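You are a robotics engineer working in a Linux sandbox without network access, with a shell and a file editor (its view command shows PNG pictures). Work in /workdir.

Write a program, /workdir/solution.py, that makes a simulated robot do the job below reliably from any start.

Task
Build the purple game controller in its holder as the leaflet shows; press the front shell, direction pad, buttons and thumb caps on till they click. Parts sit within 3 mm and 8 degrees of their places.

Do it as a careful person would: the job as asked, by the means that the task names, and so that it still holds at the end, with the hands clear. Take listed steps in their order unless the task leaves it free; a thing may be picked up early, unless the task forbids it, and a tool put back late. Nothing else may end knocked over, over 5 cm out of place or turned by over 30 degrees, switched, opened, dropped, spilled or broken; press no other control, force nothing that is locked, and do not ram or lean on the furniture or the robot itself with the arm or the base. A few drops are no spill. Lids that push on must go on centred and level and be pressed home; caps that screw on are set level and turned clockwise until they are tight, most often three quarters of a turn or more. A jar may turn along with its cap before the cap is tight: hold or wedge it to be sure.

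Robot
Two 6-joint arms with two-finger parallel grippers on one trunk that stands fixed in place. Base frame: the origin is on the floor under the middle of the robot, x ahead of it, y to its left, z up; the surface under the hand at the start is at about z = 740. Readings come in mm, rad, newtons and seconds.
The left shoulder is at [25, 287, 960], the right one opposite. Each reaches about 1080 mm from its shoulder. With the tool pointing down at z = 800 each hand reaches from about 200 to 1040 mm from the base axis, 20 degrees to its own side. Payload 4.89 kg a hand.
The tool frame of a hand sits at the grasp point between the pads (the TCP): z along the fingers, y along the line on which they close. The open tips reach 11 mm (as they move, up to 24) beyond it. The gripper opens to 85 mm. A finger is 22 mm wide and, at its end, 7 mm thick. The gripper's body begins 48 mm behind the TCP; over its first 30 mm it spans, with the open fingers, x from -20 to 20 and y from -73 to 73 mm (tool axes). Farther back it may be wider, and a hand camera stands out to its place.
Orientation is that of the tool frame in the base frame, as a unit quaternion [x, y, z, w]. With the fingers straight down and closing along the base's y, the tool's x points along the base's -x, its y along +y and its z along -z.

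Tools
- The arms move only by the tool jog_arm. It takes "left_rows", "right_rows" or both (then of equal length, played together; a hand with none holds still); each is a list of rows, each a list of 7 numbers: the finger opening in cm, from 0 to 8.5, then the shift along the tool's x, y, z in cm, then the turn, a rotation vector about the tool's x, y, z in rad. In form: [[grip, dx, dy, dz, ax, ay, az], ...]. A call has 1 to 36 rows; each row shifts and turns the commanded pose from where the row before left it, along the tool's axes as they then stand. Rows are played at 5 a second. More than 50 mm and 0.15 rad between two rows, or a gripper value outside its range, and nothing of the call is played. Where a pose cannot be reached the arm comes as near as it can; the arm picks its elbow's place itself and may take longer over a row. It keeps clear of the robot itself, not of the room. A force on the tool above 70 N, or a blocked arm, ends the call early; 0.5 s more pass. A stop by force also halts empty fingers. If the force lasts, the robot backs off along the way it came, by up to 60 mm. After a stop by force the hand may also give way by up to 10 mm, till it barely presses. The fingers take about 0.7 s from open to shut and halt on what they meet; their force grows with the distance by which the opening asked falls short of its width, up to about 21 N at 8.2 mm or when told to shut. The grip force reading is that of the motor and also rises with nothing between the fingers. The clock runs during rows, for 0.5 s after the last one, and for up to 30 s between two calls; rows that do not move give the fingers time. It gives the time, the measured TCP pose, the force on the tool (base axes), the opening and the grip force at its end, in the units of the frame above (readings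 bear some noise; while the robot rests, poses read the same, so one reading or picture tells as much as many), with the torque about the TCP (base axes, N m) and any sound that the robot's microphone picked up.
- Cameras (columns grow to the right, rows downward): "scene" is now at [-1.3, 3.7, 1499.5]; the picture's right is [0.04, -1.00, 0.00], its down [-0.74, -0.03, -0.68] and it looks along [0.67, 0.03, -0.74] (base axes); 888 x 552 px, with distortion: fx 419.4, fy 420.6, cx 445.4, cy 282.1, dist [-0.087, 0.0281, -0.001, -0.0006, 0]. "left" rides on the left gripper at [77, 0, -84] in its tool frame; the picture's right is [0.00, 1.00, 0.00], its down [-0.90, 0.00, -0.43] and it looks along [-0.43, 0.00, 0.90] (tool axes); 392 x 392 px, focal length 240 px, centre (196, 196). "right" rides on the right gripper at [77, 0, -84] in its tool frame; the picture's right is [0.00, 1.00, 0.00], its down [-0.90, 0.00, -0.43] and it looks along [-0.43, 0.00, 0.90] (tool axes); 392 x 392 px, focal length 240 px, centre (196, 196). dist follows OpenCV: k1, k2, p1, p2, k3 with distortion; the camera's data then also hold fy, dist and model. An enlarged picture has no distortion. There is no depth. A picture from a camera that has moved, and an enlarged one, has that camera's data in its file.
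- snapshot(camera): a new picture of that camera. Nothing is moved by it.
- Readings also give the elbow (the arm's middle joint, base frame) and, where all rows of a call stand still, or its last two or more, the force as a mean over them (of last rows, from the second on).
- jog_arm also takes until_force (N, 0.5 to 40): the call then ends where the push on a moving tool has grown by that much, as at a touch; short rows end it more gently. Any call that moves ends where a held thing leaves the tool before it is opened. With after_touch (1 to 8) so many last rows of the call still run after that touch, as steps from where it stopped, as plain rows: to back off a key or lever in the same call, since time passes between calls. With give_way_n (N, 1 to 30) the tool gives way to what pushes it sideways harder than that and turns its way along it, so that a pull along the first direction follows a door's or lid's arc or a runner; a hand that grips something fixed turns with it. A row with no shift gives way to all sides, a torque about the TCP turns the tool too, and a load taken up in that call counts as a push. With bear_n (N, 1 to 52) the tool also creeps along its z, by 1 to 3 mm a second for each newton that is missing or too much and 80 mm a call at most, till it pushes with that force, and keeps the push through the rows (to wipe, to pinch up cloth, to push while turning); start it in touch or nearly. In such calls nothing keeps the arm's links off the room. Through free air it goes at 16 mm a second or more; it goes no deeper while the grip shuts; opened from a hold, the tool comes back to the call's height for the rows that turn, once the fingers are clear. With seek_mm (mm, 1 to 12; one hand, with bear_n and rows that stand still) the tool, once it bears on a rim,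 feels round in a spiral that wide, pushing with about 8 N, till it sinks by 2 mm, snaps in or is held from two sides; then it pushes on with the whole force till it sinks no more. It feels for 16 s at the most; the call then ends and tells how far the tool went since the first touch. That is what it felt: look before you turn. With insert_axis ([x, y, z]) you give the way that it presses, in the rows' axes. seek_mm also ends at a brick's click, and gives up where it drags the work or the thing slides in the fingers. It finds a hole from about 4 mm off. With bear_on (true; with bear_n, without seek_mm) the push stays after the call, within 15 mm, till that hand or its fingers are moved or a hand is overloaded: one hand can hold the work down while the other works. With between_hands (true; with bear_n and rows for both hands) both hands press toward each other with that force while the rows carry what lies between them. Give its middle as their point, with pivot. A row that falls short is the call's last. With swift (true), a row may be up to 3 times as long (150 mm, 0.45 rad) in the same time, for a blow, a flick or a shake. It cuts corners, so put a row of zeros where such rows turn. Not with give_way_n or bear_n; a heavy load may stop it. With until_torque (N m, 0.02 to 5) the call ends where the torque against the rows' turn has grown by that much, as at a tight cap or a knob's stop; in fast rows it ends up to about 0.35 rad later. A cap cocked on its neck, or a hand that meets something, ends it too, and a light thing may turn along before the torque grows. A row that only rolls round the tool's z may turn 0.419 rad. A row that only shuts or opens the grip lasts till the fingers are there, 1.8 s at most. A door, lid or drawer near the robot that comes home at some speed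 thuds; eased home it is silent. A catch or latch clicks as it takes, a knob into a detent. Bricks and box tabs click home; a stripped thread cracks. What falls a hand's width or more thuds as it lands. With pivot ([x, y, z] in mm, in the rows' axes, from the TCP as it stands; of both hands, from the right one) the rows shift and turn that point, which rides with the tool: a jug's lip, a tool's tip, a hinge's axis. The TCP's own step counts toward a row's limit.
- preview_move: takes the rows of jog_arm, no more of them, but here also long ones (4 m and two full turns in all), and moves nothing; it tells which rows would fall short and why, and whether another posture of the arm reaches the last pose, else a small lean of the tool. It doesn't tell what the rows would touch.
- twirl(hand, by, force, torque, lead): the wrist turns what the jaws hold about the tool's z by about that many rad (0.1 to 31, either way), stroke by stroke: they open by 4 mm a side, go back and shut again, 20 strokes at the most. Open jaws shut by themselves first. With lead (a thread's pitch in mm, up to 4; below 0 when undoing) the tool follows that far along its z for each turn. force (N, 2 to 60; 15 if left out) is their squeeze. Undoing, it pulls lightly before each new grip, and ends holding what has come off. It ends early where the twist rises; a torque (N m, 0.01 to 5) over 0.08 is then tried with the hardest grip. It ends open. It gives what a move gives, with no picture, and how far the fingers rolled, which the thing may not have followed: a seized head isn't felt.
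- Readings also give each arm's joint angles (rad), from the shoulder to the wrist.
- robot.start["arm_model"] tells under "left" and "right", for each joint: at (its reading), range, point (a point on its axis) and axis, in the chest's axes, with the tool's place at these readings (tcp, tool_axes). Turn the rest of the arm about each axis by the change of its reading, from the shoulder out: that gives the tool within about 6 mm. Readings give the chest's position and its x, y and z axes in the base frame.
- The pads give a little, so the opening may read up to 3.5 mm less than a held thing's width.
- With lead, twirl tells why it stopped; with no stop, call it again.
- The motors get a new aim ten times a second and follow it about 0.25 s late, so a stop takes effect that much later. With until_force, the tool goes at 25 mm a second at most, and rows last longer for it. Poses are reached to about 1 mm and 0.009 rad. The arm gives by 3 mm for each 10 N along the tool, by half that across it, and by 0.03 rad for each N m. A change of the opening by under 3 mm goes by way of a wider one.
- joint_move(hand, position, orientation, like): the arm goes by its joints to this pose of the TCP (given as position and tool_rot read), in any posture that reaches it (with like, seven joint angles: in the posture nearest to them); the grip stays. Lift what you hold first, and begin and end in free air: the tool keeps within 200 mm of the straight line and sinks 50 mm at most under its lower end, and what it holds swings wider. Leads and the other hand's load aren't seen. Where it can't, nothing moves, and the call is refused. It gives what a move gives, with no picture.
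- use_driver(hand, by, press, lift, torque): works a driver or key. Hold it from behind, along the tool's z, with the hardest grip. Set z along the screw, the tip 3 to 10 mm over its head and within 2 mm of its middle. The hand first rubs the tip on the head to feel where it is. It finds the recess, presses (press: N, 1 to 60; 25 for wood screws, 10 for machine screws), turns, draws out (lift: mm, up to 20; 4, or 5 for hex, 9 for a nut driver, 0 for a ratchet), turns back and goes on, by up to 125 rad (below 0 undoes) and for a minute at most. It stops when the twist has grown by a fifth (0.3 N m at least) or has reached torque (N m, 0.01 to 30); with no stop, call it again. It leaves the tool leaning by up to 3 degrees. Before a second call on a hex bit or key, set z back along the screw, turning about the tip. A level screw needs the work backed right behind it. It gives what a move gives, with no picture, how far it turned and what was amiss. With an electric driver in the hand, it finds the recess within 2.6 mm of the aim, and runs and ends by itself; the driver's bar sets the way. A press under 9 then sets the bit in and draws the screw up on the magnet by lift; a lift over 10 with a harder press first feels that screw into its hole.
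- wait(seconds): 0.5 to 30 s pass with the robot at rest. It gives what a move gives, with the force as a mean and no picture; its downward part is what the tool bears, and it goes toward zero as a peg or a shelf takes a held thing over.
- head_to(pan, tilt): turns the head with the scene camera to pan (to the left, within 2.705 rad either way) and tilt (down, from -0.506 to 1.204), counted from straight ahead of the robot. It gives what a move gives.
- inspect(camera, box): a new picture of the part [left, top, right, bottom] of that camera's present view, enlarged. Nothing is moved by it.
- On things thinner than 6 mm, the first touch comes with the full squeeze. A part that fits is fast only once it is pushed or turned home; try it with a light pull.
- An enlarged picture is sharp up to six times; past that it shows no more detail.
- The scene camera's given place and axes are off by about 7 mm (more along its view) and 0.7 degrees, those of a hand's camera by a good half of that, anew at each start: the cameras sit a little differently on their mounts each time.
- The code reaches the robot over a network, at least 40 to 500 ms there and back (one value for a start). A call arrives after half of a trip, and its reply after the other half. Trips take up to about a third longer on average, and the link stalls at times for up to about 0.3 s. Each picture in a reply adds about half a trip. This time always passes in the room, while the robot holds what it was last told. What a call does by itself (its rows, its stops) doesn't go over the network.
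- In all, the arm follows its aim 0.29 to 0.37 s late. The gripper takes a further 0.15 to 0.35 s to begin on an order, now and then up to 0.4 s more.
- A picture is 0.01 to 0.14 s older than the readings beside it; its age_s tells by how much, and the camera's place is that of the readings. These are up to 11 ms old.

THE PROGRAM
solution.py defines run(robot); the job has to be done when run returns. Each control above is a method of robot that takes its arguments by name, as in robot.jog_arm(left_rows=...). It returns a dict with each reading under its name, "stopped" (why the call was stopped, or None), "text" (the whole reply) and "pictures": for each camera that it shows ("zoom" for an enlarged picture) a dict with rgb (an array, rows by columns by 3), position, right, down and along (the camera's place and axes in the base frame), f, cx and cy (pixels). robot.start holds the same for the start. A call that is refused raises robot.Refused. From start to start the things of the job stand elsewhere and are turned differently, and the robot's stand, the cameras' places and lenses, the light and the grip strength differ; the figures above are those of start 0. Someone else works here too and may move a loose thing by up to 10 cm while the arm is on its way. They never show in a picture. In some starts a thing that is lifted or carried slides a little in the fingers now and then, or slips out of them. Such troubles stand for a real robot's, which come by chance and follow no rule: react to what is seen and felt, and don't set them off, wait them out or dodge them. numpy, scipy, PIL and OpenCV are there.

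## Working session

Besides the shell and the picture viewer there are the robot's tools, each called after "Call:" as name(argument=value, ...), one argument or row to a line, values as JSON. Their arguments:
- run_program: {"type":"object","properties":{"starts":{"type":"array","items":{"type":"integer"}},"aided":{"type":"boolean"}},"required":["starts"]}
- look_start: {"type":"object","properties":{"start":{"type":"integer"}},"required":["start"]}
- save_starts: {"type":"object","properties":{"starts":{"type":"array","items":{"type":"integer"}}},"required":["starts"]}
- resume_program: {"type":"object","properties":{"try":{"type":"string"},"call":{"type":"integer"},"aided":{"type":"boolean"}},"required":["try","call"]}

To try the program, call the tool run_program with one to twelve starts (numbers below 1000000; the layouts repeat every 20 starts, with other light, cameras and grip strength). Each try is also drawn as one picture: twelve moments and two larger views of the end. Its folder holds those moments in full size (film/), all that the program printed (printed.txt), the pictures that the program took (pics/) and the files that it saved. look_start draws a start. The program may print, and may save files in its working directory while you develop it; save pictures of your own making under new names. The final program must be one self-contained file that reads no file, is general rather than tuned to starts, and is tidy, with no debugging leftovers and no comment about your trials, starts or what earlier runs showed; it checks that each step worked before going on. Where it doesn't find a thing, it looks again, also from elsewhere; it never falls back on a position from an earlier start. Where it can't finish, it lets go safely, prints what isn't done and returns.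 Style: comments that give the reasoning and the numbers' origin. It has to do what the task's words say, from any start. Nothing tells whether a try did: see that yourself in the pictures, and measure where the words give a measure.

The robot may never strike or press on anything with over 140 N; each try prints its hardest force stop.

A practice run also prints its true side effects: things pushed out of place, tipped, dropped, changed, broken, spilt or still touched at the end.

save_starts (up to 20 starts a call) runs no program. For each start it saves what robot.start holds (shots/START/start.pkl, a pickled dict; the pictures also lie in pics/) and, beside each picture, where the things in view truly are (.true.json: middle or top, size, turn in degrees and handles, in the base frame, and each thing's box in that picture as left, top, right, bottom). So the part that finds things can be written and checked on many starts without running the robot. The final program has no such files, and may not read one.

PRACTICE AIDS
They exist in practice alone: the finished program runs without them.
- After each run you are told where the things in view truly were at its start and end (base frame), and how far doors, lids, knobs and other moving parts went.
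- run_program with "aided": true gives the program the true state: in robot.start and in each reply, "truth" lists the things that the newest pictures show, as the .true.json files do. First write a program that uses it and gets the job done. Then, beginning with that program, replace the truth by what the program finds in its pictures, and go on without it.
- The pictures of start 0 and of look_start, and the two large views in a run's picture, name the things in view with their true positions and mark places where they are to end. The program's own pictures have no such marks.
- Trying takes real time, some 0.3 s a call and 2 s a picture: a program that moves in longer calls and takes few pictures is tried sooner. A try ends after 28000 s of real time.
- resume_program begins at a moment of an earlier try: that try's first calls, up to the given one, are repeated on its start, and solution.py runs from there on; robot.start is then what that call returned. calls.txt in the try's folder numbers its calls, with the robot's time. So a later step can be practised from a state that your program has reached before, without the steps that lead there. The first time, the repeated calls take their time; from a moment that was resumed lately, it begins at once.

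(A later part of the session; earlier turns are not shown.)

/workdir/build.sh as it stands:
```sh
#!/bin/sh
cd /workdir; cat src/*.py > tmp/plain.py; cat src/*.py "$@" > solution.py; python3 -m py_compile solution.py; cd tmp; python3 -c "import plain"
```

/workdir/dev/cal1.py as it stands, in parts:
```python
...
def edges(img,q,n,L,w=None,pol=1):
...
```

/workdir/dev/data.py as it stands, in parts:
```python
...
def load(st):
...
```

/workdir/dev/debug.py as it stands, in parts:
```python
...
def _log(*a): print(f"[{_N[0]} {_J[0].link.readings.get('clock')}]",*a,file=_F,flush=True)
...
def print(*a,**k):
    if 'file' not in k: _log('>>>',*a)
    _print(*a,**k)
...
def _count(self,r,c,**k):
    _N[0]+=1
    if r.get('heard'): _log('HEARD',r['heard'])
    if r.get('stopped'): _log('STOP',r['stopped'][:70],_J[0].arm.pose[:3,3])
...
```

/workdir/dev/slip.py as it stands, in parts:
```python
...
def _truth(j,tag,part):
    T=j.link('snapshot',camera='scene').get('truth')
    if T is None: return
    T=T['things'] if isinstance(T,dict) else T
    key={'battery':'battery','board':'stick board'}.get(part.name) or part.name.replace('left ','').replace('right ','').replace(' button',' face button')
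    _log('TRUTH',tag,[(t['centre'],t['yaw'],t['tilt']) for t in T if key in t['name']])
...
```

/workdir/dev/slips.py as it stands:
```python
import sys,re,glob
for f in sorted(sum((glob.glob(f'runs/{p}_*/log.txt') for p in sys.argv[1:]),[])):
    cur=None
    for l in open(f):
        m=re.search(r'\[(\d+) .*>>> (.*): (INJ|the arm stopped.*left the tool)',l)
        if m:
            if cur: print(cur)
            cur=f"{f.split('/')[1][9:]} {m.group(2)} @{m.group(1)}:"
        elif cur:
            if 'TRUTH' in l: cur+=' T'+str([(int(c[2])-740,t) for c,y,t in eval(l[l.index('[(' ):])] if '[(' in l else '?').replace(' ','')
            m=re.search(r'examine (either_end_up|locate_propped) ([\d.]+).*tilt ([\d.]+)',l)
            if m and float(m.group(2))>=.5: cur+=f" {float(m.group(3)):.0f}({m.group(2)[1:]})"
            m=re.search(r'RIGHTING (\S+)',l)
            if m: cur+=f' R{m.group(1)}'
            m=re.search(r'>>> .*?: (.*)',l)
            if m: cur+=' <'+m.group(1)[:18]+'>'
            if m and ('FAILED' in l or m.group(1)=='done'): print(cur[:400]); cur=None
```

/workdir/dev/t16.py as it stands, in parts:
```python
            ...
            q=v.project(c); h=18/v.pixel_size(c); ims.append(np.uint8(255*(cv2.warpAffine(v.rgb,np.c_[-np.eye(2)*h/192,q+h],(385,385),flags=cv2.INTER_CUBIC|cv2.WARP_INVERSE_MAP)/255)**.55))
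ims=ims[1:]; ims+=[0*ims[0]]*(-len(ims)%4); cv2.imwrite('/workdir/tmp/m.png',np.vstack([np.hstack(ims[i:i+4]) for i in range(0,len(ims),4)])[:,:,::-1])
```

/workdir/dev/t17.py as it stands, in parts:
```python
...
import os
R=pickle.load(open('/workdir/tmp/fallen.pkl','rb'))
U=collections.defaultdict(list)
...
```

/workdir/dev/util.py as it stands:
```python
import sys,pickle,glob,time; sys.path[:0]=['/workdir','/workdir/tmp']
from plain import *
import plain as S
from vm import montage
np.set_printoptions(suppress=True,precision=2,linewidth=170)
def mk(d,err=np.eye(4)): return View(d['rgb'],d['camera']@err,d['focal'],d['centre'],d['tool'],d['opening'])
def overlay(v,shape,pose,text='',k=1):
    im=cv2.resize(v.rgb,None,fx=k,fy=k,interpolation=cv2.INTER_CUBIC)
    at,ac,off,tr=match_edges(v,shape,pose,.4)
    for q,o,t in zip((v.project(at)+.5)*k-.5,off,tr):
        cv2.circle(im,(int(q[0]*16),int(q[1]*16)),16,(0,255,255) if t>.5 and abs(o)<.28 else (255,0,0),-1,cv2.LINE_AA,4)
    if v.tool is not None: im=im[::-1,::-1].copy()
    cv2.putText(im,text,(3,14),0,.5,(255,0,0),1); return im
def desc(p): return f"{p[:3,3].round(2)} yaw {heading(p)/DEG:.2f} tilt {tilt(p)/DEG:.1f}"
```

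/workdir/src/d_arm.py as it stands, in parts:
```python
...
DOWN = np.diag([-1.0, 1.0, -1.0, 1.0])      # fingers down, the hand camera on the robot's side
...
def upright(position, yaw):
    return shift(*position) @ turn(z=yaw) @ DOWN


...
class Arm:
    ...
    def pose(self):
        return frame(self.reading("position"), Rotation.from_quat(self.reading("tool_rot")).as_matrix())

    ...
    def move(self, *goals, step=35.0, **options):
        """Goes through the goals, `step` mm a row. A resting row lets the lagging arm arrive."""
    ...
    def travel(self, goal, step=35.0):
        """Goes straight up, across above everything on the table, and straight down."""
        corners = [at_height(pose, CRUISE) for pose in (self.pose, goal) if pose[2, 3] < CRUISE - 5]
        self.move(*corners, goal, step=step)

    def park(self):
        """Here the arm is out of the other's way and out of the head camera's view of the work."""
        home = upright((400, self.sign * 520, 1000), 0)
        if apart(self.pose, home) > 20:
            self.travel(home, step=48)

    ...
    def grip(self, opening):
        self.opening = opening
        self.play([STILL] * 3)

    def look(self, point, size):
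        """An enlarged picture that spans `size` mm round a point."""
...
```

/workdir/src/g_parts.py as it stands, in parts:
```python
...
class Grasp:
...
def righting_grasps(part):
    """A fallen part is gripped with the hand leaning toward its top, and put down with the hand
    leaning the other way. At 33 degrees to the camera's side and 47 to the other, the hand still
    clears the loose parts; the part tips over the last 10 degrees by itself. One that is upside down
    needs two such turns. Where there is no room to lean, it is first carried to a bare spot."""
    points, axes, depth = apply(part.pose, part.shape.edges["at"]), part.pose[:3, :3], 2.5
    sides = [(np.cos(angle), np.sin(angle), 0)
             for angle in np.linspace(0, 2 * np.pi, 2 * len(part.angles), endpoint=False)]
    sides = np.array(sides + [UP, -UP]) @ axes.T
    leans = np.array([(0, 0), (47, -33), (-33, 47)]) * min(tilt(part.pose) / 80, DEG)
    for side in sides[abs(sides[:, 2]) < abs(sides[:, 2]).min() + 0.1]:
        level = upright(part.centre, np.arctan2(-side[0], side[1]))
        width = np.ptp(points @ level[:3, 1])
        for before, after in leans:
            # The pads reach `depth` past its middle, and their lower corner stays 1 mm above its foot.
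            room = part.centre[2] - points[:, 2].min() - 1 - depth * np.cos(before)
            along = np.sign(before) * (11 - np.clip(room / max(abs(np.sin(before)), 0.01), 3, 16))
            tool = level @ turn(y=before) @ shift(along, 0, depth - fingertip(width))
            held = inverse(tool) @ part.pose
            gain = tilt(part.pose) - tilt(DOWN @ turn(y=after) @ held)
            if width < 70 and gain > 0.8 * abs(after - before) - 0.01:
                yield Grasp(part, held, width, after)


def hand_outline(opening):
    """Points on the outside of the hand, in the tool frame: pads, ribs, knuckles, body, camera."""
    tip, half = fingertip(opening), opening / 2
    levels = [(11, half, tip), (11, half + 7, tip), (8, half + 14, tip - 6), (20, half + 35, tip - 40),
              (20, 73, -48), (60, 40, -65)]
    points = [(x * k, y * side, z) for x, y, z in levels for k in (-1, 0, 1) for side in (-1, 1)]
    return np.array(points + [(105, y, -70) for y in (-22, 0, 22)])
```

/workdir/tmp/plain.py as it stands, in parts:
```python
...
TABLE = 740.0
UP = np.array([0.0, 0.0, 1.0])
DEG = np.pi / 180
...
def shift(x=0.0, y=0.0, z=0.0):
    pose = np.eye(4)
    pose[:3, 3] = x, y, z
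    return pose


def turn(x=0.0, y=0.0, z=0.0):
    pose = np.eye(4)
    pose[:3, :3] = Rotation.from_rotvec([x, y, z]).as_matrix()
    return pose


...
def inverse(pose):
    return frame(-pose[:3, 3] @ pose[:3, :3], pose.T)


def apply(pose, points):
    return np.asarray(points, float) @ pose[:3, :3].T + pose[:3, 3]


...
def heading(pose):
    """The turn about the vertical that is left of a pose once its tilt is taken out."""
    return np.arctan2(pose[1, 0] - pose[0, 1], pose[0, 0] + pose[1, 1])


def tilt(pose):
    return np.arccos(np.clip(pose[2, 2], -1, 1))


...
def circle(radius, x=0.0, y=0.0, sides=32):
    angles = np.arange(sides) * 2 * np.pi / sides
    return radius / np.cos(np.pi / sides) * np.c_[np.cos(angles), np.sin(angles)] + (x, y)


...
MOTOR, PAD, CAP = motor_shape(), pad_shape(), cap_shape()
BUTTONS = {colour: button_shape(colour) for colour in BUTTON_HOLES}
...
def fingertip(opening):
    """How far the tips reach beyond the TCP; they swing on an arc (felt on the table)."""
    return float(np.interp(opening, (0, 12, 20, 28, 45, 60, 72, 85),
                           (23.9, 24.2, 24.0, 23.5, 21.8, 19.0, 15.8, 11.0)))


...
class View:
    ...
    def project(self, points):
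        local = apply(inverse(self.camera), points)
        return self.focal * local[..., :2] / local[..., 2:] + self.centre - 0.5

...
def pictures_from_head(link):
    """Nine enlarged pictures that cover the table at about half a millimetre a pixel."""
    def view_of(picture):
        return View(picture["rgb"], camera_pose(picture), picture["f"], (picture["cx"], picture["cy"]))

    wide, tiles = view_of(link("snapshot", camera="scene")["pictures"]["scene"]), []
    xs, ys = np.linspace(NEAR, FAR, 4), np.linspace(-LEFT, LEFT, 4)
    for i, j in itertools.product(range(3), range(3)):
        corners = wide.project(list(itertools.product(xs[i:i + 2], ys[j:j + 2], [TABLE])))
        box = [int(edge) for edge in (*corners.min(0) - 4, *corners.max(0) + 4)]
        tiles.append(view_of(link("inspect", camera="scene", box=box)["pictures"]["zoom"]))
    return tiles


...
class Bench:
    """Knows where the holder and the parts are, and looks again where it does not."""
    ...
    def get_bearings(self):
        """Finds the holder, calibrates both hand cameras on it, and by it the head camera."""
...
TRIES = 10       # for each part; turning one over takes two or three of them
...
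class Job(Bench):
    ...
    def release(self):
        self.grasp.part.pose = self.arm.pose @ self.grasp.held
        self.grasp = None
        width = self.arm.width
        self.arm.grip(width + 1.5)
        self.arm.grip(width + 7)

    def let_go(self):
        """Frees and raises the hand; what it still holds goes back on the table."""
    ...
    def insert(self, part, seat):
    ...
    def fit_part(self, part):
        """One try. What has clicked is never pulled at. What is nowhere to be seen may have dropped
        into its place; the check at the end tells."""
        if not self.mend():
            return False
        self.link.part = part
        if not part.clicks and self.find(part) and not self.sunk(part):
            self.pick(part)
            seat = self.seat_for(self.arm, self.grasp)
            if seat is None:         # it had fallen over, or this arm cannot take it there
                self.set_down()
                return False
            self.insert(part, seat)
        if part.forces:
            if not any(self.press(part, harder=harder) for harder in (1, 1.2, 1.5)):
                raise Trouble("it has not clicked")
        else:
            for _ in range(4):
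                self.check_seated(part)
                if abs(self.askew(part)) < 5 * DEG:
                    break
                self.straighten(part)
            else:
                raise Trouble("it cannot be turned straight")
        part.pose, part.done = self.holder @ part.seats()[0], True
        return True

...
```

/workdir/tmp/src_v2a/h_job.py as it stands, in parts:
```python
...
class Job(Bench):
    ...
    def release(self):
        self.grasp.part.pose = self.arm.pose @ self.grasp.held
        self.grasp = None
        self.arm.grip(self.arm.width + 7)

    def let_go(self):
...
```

```bash
cd /workdir && cat > tmp/ed.py <<'E'
def sub(path, old, new):
    path='/workdir/src/'+path+'.py' if '/' not in path else path
    s=open(path).read()
    assert s.count(old)==1, (path, old, s.count(old))
    open(path,'w').write(s.replace(old,new))
def between(path, start, end, new):
    path='/workdir/src/'+path+'.py'
    s=open(path).read(); i=s.index(start); j=s.index(end,i+1) if end else len(s)
    open(path,'w').write(s[:i]+new+s[j:])
E
python3 - <<'E'
import sys; sys.path.insert(0,'/workdir/tmp')
from ed import *
between('g_parts','    points, axes, depth = apply','def hand_outline','''    points, axes, depth = apply(part.pose, part.shape.edges["at"]), part.pose[:3, :3], 2
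    sides = [(np.cos(angle), np.sin(angle), 0)
             for angle in np.linspace(0, 2 * np.pi, 2 * len(part.angles), endpoint=False)]
    sides = np.array(sides + [UP, -UP]) @ axes.T
    leans = np.array([(0, 0), (47, -33), (-33, 47)]) * min(tilt(part.pose) / 80, DEG)
    for side in sides[abs(sides[:, 2]) < abs(sides[:, 2]).min() + 0.1]:
        level = upright(part.centre, np.arctan2(-side[0], side[1]))
        width = np.ptp(points @ level[:3, 1])
        for before, after in leans:
            # The pads reach `depth` past a point half-way to the part's near end, so that the far
            # end can touch the table later. Their lower corner stays 1 mm above what it lies on.
            tool = level @ turn(y=before)
            near_end = -axes[:, 2] * np.clip(2.5 * axes[:, 2] @ tool[:3, 2], -1, 1)
            tool = shift(*near_end * part.shape.height / 4) @ tool
            room = tool[2, 3] - points[:, 2].min() - 1 - depth * np.cos(before)
            along = np.sign(before) * (11 - np.clip(room / max(abs(np.sin(before)), 0.01), 3, 16))
            tool = tool @ shift(along, 0, depth - fingertip(width))
            held = inverse(tool) @ part.pose
            gain = tilt(part.pose) - tilt(DOWN @ turn(y=after) @ held)
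            if width < 70 and gain > 0.8 * abs(after - before) - 0.01:
                yield Grasp(part, held, width, after)


''')
sub('i_job','''        width = self.arm.width
        self.arm.grip(width + 1.5)
        self.arm.grip(width + 7)
''','''        self.arm.grip(self.arm.width + 7)
''')
sub('/workdir/dev/debug.py','''    if r.get('heard'):''','''    if 'short' in r.get('text','') or 'reach' in r.get('text',''): _log('TEXT',r['text'][:300].replace('\\n',' | '))
    if r.get('heard'):''')
E
cat > dev/flip.py <<'E'


# ---- practice only: puts pad and buttons in upside down
def _T(j,part):
    T=j.link('snapshot',camera=j.arm.side)['truth']; T=T['things'] if isinstance(T,dict) else T
    return [t for t in T if part.name.replace(' button',' face button')==t['name']][0]
_examine=Bench.examine
def _ex(self,part,middles):
    ok=_examine(self,part,middles)
    if ok and part.shape in _FLIP:
        t=_T(self,part); seen=tilt(part.pose)/DEG; _log('TRUTH',t['centre'],t['tilt'],'seen',round(seen))
        if 45<t['tilt']<135 or (t['tilt']<45)==(seen<90): part.pose=part.pose@shift(z=part.shape.height)@turn(x=np.pi)
        if tilt(part.pose)<5*DEG and part.pose[2,3]<TABLE+2.5: part.pose=shift(*part.pose[:2,3],TABLE)@turn(z=heading(part.pose))
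    return ok
Bench.examine=_ex
_FLIP={PAD,BUTTONS['white'],BUTTONS['yellow']}
def run(robot):
    global TRIES
    job=Job(robot); job.get_bearings()
    L,R=job.arms; L.opening=22; L.travel(upright((550,130,1000),0)); R.opening=85
    R.travel(upright((520,-120,1040),0)); R.move(shift(520,-90,1040)@turn(x=80*DEG)@DOWN)
    v=R.look(apply(L.pose,(0,0,-90)),380); im=v.rgb.copy()
    for q in v.project(apply(L.pose,hand_outline(22))): cv2.circle(im,(int(q[0]),int(q[1])),1,(255,0,0),-1)
    pickle.dump(dict(v=v.__dict__,L=L.pose),open('hand.pkl','wb'))
    R.move(upright((520,-120,1040),0)); R.park()
    job.tumbled|=_FLIP
    for part in job.parts[:8]:
        for k in range(7):
            try:
                job.let_go()
                if job.fit_part(part): print(part.name,'done'); break
            except Trouble as t:
                print(part.name,t)
                if 'not clicked' in str(t): break
        if part.shape in _FLIP: job.arm.grip(60); print(part.name,part.clicks,_T(job,part))
    job.let_go(); job.arm.park()
E
./build.sh dev/debug.py dev/flip.py
```

```text
(no output)
```

Call:
run_program(
  starts=[41],
  aided=true,
)

```text
start 41: the program crashed; ended at 331 s after 187 calls; force stops 0; side effects: none; picture: runs/021_start41/film.png
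truly, at the start (base frame, mm): rumble motor middle [784.0, 183.0, 752.0], turned 102.0 degrees; rumble motor middle [498.0, 208.0, 752.0], turned -131.0 degrees; battery pack middle [481.0, 315.0, 744.0], turned -171.0 degrees; stick board middle [447.0, 76.0, 750.0], turned -150.0 degrees; purple front shell middle [728.0, -128.0, 748.0], turned -66.0 degrees; white thumb cap middle [724.0, 256.0, 749.0], turned -95.0 degrees; white thumb cap middle [501.0, 264.0, 749.0], turned -54.0 degrees; direction pad middle [571.0, 235.0, 747.0], turned 118.0 degrees; orange face button middle [455.0, 172.0, 747.0], turned -62.0 degrees; teal face button middle [512.0, -1.0, 747.0], turned -14.0 degrees; pink face button middle [515.0, 149.0, 747.0], turned -110.0 degrees; yellow face button middle [555.0, 54.0, 747.0], turned -87.0 degrees; white face button middle [556.0, 147.0, 747.0], turned -72.0 degrees; dust washer middle [581.0, 455.0, 761.0], turned -90.0 degrees; board rest middle [569.0, -100.0, 747.0], turned -90.0 degrees; shaft cover middle [645.0, 455.0, 764.0], turned -90.0 degrees
truly, at the end (base frame, mm): 
left motor done
right motor done
battery done
board done
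front shell done
Traceback (most recent call last):
  File "solution.py", line 1663, in run
    if job.fit_part(part): print(part.name,'done'); break
       ~~~~~~~~~~~~^^^^^^
  File "solution.py", line 1513, in fit_part
    if not part.clicks and self.find(part) and not self.sunk(part):
                           ~~~~~~~~~^^^^^^
  File "solution.py", line 1245, in find
    if part.pose is not None and not self.uncover(part) and self.confirm(part):
                                                            ~~~~~~~~~~~~^^^^^^
  File "solution.py", line 1264, in confirm
    return self.examine(part, [part.centre])
           ~~~~~~~~~~~~^^^^^^^^^^^^^^^^^^^^^
  File "solution.py", line 1643, in _ex
    t=_T(self,part); seen=tilt(part.pose)/DEG; _log('TRUTH',t['centre'],t['tilt'],'seen',round(seen))
  File "solution.py", line 1638, in _T
    return [t for t in T if part.name.replace(' button',' face button')==t['name']][0]
           ~~~~~~~~~~~~~~~~~~~~~~~~~~~~~~~~~~~~~~~~~~~~~~~~~~~~~~~~~~~~~~~~~~~~~~~~^^^
IndexError: list index out of range
```

View /workdir/runs/020_start59/o080_survey.jpg

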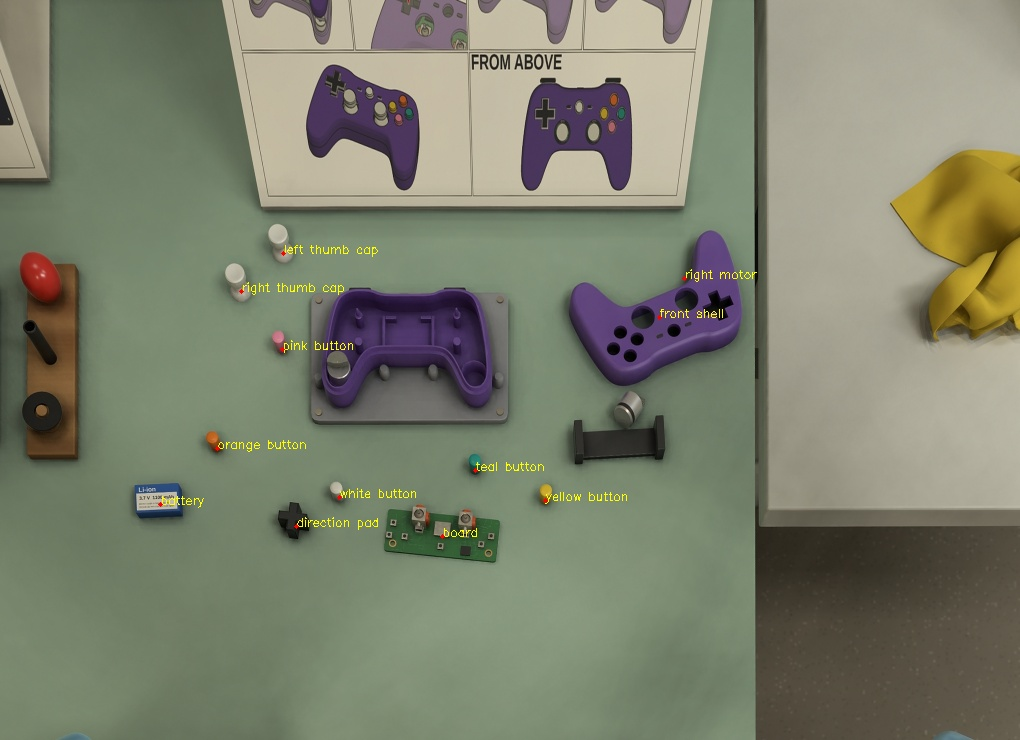

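```bash
cd /workdir && python3 - <<'E'
import sys; sys.path.insert(0,'/workdir/tmp')
from ed import *
sub('/workdir/dev/flip.py',"""    T=j.link('snapshot',camera=j.arm.side)['truth']; T""","""    j.arm.park(); T=j.link('snapshot',camera='scene')['truth']; T""")
s=open('/workdir/dev/flip.py').read(); i=s.index('    L,R=job.arms'); j=s.index('    job.tumbled|=')
open('/workdir/dev/flip.py','w').write(s[:i]+s[j:])
E
./build.sh dev/debug.py dev/flip.py; cd dev; python3 - <<'E'
from views import *
d=pickle.load(open('/workdir/runs/021_start41/hand.pkl','rb')); v=mk(d['v']); L=d['L']
im=cv2.resize(v.rgb[:,:,::-1],None,fx=2.2,fy=2.2,interpolation=cv2.INTER_CUBIC)
for q in (v.project(apply(L,hand_outline(22)))+.5)*2.2: cv2.circle(im,(int(q[0]),int(q[1])),2,(0,0,255),-1)
for x in range(-100,101,50):
  for z in range(-250,1,50):
    q=(v.project(apply(L,(x,0,z)))+.5)*2.2; cv2.drawMarker(im,(int(q[0]),int(q[1])),(0,255,255),0,6); cv2.putText(im,f'{x},{z}',(int(q[0]),int(q[1])),0,.3,(0,255,255))
cv2.imwrite('/workdir/tmp/m.png',im)
E
```

```text
(no output)
```

View /workdir/tmp/m.png

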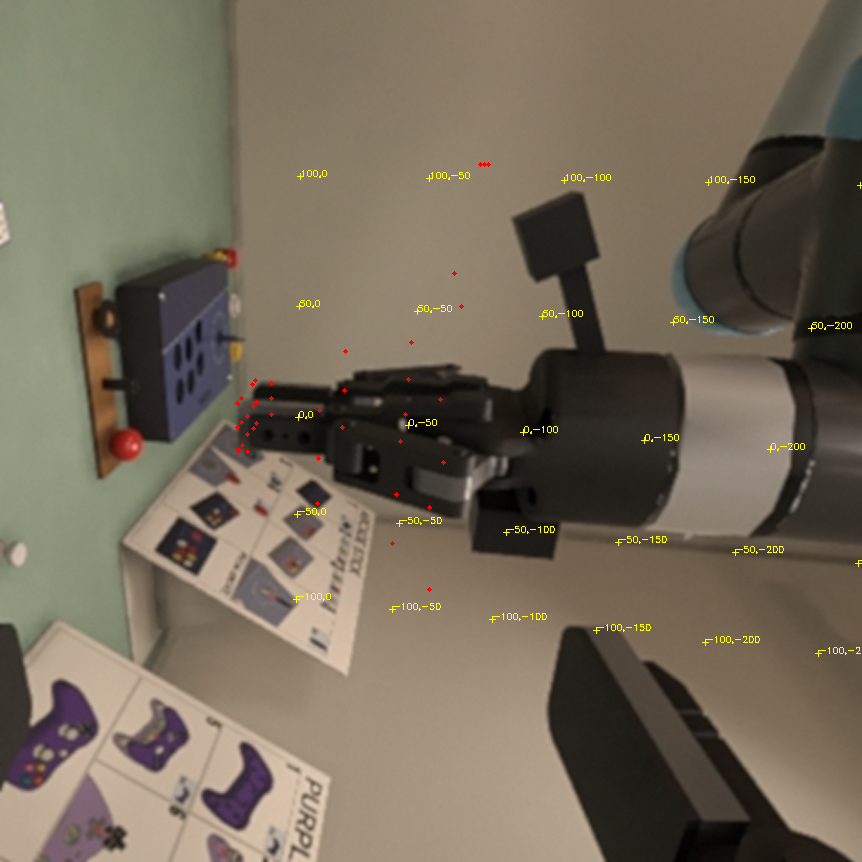

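Call:
run_program(
  starts=[41],
  aided=true,
)

```text
start 41: the program ran to its end; ended at 883 s after 472 calls; force stops 0; side effects: none; picture: runs/022_start41/film.png
truly, at the start (base frame, mm): rumble motor middle [784.0, 183.0, 752.0], turned 102.0 degrees; rumble motor middle [498.0, 208.0, 752.0], turned -131.0 degrees; battery pack middle [481.0, 315.0, 744.0], turned -171.0 degrees; stick board middle [447.0, 76.0, 750.0], turned -150.0 degrees; purple front shell middle [728.0, -128.0, 748.0], turned -66.0 degrees; white thumb cap middle [724.0, 256.0, 749.0], turned -95.0 degrees; white thumb cap middle [501.0, 264.0, 749.0], turned -54.0 degrees; direction pad middle [571.0, 235.0, 747.0], turned 118.0 degrees; orange face button middle [455.0, 172.0, 747.0], turned -62.0 degrees; teal face button middle [512.0, -1.0, 747.0], turned -14.0 degrees; pink face button middle [515.0, 149.0, 747.0], turned -110.0 degrees; yellow face button middle [555.0, 54.0, 747.0], turned -87.0 degrees; white face button middle [556.0, 147.0, 747.0], turned -72.0 degrees; dust washer middle [581.0, 455.0, 761.0], turned -90.0 degrees; board rest middle [569.0, -100.0, 747.0], turned -90.0 degrees; shaft cover middle [645.0, 455.0, 764.0], turned -90.0 degrees
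truly, at the end (base frame, mm): rumble motor middle [618.0, 165.0, 762.0], turned -87.0 degrees; rumble motor middle [618.0, 35.0, 762.0], turned -91.0 degrees; battery pack middle [665.0, 100.0, 752.0], turned -90.0 degrees; stick board middle [665.0, 100.0, 769.0], turned -90.0 degrees; purple front shell middle [647.0, 100.0, 771.0], turned -90.0 degrees; white thumb cap middle [724.0, 256.0, 749.0], turned -95.0 degrees; white thumb cap middle [501.0, 264.0, 749.0], turned -54.0 degrees; direction pad middle [671.0, 149.0, 776.0], turned 90.0 degrees; orange face button middle [455.0, 172.0, 747.0], turned -62.0 degrees; teal face button middle [512.0, -1.0, 747.0], turned -14.0 degrees; pink face button middle [515.0, 149.0, 747.0], turned -110.0 degrees; yellow face button middle [671.0, 64.0, 776.0], turned -119.0 degrees; white face button middle [677.0, 100.0, 776.0], turned -73.0 degrees; dust washer middle [581.0, 455.0, 761.0], turned -90.0 degrees; shaft cover middle [645.0, 455.0, 764.0], turned -90.0 degrees; peg stand middle [645.0, 455.0, 751.0], turned -90.0 degrees
left motor done
right motor done
battery done
board done
front shell done
direction pad it has not clicked
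direction pad 0 {'name': 'direction pad', 'centre': [672.0, 148.0, 776.0], 'size': [28.0, 28.0, 14.0], 'yaw': 90.0, 'tilt': 180, 'foot_top_z': [769.0, 783.0]}
white button it has not clicked
white button 0 {'name': 'white face button', 'centre': [677.0, 100.0, 776.0], 'size': [12.0, 12.0, 14.0], 'yaw': -73.0, 'tilt': 180, 'foot_top_z': [769.0, 783.0]}
yellow button it has not clicked
yellow button 0 {'name': 'yellow face button', 'centre': [671.0, 64.0, 776.0], 'size': [12.0, 12.0, 14.0], 'yaw': -119.0, 'tilt': 180, 'foot_top_z': [769.0, 783.0]}
```

```bash
cd /workdir; grep -B2 "met something" runs/020_start6[25]/log.txt | cut -c1-190; grep -E "TRUTH|RIGHT|release|STOP|TEXT|either" runs/022_start41/log.txt | cut -c1-150 | tail -42 | grep -v STOP
cat > /tmp/probe.py <<'E'

def run(robot):
    s=robot.start; print({k:s[k] for k in s if k.startswith('right')}, s['text'][:500])
    r=robot.wait(seconds=1); print(r['right_force'],r['right_torque'],r['right_position'])
    cv2.imwrite('a.png',robot.inspect(camera='scene',box=[330,120,600,330])['pictures']['zoom']['rgb'][:,:,::-1])
    cv2.imwrite('b.png',robot.snapshot(camera='right')['pictures']['right']['rgb'][:,:,::-1])
E
./build.sh /tmp/probe.py; sed -n 411,417p runs/020_start70/calls.txt
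```

```text
runs/020_start62/log.txt-[107 160.6] plan battery left yaw 50 room [-4.] 
runs/020_start62/log.txt-[110 168.5] STOP stopped in row 5 (left hand): the force on the tool changed by as much [699.9 253.6 773. ]
runs/020_start62/log.txt:[110 168.5] >>> battery: the hand met something on its way
--
runs/020_start62/log.txt-[296 449.4] plan yellow button left yaw 49 room [-1.22] RIGHTING -33 w 11.9
runs/020_start62/log.txt-[298 456.3] STOP stopped in row 6 (left hand): the force on the tool changed by as much [618.2   5.8 773. ]
runs/020_start62/log.txt:[298 456.3] >>> yellow button: the hand met something on its way
--
runs/020_start65/log.txt-[312 511.3] plan white button left yaw -18 room [-1.67] RIGHTING -33 w 12.0
runs/020_start65/log.txt-[314 518.6] STOP stopped in row 7 (left hand): the force on the tool changed by as much [629.8  -2.1 771.7]
runs/020_start65/log.txt:[314 518.6] >>> white button: the hand met something on its way
--
runs/020_start65/log.txt-[491 822.2] plan teal button left yaw 30 room [1.09] RIGHTING -33 w 12.0
runs/020_start65/log.txt-[494 831.0] STOP stopped in row 2 (left hand): the force on the tool changed by as much [683.3  92.  801.8]
runs/020_start65/log.txt:[494 831.0] >>> teal button: the hand met something on its way
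[177 283.7] plan direction pad left yaw -17 room [18.78] RIGHTING 47 w 26.0
[186 308.2] release [687.55 -57.64 756.28] yaw 164.7 tilt 100.1 [-1.   1.   1.3]
[194 324.9] examine either_end_up 0.83 [678.42 -62.71 753.2 ] yaw 165.3 tilt 89.7
[196 329.8] TRUTH [684.0, -59.0, 753.0] 90 seen 90
[196 329.8] plan direction pad left yaw 30 room [21.39] RIGHTING 0 w 26.0
[205 354.6] release [487.75  79.86 753.45] yaw 44.8 tilt 90.2 [0.2 1.2 1.4]
[213 370.1] examine either_end_up 0.81 [473.82  79.4  752.99] yaw 135.5 tilt 89.3
[215 374.5] TRUTH [481.0, 79.0, 753.0] 90 seen 89
[215 374.5] plan direction pad left yaw -0 room [35.32] RIGHTING 47 w 26.2
[224 398.6] release [681.28 -59.33 742.25] yaw 74.4 tilt 10.7 [-0.4  0.1 -0.2]
[232 414.9] examine either_end_up 0.78 [681.26 -59.38 753.89] yaw -72.3 tilt 179.7
[234 419.8] TRUTH [681.0, -59.0, 747.0] 180 seen 180
[249 445.2] release [671.1  148.68 773.09] yaw -0.1 tilt 0.0 [0.  0.  0.1]
[288 515.1] examine either_end_up 0.89 [556.46 146.79 754.42] yaw 150.7 tilt 179.7
[290 518.6] TRUTH [556.0, 147.0, 747.0] 0 seen 180
[290 518.6] plan white button left yaw 1 room [14.59] RIGHTING 47 w 12.0
[299 544.2] release [486.43  75.91 748.14] yaw 104.6 tilt 99.7 [-0.1 -0.8  0.7]
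[307 557.3] examine either_end_up 0.85 [475.16  82.86 745.74] yaw 63.1 tilt 90.8
[309 561.0] TRUTH [481.0, 79.0, 746.0] 90 seen 91
[309 561.0] plan white button left yaw -30 room [20.6] RIGHTING 47 w 11.9
[318 586.7] release [661.56 -79.58 743.21] yaw 115.9 tilt 9.2 [ 0.1 -0.8  0.5]
[327 607.3] examine either_end_up 0.93 [663.9  -78.41 753.61] yaw 120.3 tilt 179.8
[329 611.1] TRUTH [663.0, -79.0, 747.0] 180 seen 180
[343 634.6] release [676.38  99.79 775.5 ] yaw 134.5 tilt 0.0 [ 0.7 -0.4 -0.1]
[383 707.6] examine either_end_up 0.89 [555.38  53.99 739.76] yaw 0.0 tilt 0.8
[385 711.8] TRUTH [555.0, 54.0, 747.0] 0 seen 0
[385 711.8] plan yellow button right yaw -7 room [9.3] RIGHTING 47 w 11.9
[394 737.5] release [666.6  -79.65 748.13] yaw 171.6 tilt 100.1 [0.  0.5 0.7]
[402 752.2] examine either_end_up 0.92 [653.89 -79.24 745.35] yaw 86.9 tilt 90.1
[404 756.3] TRUTH [661.0, -80.0, 746.0] 90 seen 90
[404 756.3] plan yellow button right yaw -1 room [2.22] RIGHTING 47 w 12.0
[413 780.2] release [660.7  -60.34 742.13] yaw 77.1 tilt 9.8 [0.4 0.7 0.8]
[421 795.9] examine either_end_up 0.93 [663.27 -60.72 753.82] yaw 147.9 tilt 179.6
[423 799.9] TRUTH [663.0, -61.0, 747.0] 180 seen 180
[438 824.0] release [670.55  63.4  775.4 ] yaw -0.5 tilt 0.0 [ 1.  -0.1  1.2]
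411 765.6 s jog_arm
412 765.9 s inspect
413 772.2 s jog_arm
414 773.9 s jog_arm
415 775.4 s jog_arm
416 777.0 s jog_arm
417 778.7 s jog_arm
```

Call:
resume_program(
  try="020_start70",
  call=415,
  aided=true,
)

```text
start 70: the program ran to its end; ended at 778 s after 3 calls; force stops 0; side effects: pad front is still touched; picture: runs/023_start70/film.png
truly, at the start (base frame, mm): rumble motor middle [481.0, 148.0, 752.0], turned -98.0 degrees; rumble motor middle [624.0, 194.0, 752.0], turned 74.0 degrees; battery pack middle [433.0, -105.0, 744.0], turned -61.0 degrees; stick board middle [533.0, -327.0, 750.0], turned -5.0 degrees; purple front shell middle [711.0, -245.0, 748.0], turned 131.0 degrees; white thumb cap middle [508.0, -18.0, 749.0], turned -99.0 degrees; white thumb cap middle [686.0, 164.0, 749.0], turned -73.0 degrees; direction pad middle [500.0, 52.0, 747.0], turned -55.0 degrees; orange face button middle [551.0, 129.0, 747.0], turned -58.0 degrees; teal face button middle [555.0, -87.0, 747.0], turned -93.0 degrees; pink face button middle [545.0, 77.0, 747.0], turned -114.0 degrees; yellow face button middle [530.0, -167.0, 747.0], turned -117.0 degrees; white face button middle [602.0, 81.0, 747.0], turned -58.0 degrees; shaft cover middle [645.0, 305.0, 764.0], turned -90.0 degrees; dust washer middle [581.0, 305.0, 761.0], turned -90.0 degrees; ball top middle [709.0, 305.0, 764.0], turned -90.0 degrees
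truly, at the end (base frame, mm): rumble motor middle [620.0, 14.0, 762.0], turned -91.0 degrees; rumble motor middle [616.0, -115.0, 762.0], turned -91.0 degrees; stick board middle [664.0, -52.0, 769.0], turned -91.0 degrees; purple front shell middle [647.0, -52.0, 771.0], turned -92.0 degrees; white thumb cap middle [508.0, -18.0, 749.0], turned -99.0 degrees; white thumb cap middle [686.0, 164.0, 749.0], turned -73.0 degrees; direction pad middle [672.0, -3.0, 776.0], turned -91.0 degrees; orange face button middle [587.0, 39.0, 752.0], turned 58.0 degrees; teal face button middle [669.0, -114.0, 776.0], turned -96.0 degrees; pink face button middle [657.0, -101.0, 776.0], turned -109.0 degrees; yellow face button middle [669.0, -89.0, 776.0], turned 162.0 degrees; white face button middle [676.0, -52.0, 776.0], turned 13.0 degrees; purple back shell middle [649.0, -52.0, 755.0], turned -92.0 degrees; board rest middle [569.0, -250.0, 747.0], turned -90.0 degrees; dust washer middle [581.0, 305.0, 761.0], turned -90.0 degrees; shaft cover middle [645.0, 305.0, 764.0], turned -90.0 degrees
{'right_position': [607.9, 24.7, 793.7], 'right_tool_rot': [0.292, 0.867, 0.128, -0.384], 'right_force': [-2.1, 0.4, 2.5], 'right_torque': [0.03, 0.03, 0.0], 'right_width': 22.6, 'right_grasp_force': 0.0, 'right_joint angles': [0.279, 0.923, 0.0, 1.197, 1.536, 0.939, 0.731], 'right_elbow': [382.3, -321.7, 1217.1], "right joints allow a turn about the tool's z of": [2.269, -3.665]} clock: 775.4
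left_position: [397.4, 521.4, 1000.3]
left_tool_rot: [0.001, 1.0, 0.0, 0.001]
left_force: [-0.7, -0.4, -0.5]
left_torque: [0.0, 0.03, 0.0]
left_width: 18.2
left_grasp_force: 0.1
left_joint angles: [-0.682, -0.36, 0.0, 2.231, 1.873, 1.569, -0.686]
left_elbow: [-49.3, 318.9, 1356.9]
right_position: [607.9, 24.7, 793.7]
right_tool_rot: [0.292, 0.867, 0.128, -0.384]
right_force: [-2.1, 0.4, 2.5]
right_torque: [0.03, 0.03, 0.0]
right_width: 22.6
right_grasp_force: 0.0
right_joint angles:
[-2.5, 2.0, 1.9] [0.0, 0.04, -0.03] [607.9, 24.5, 793.6]
```

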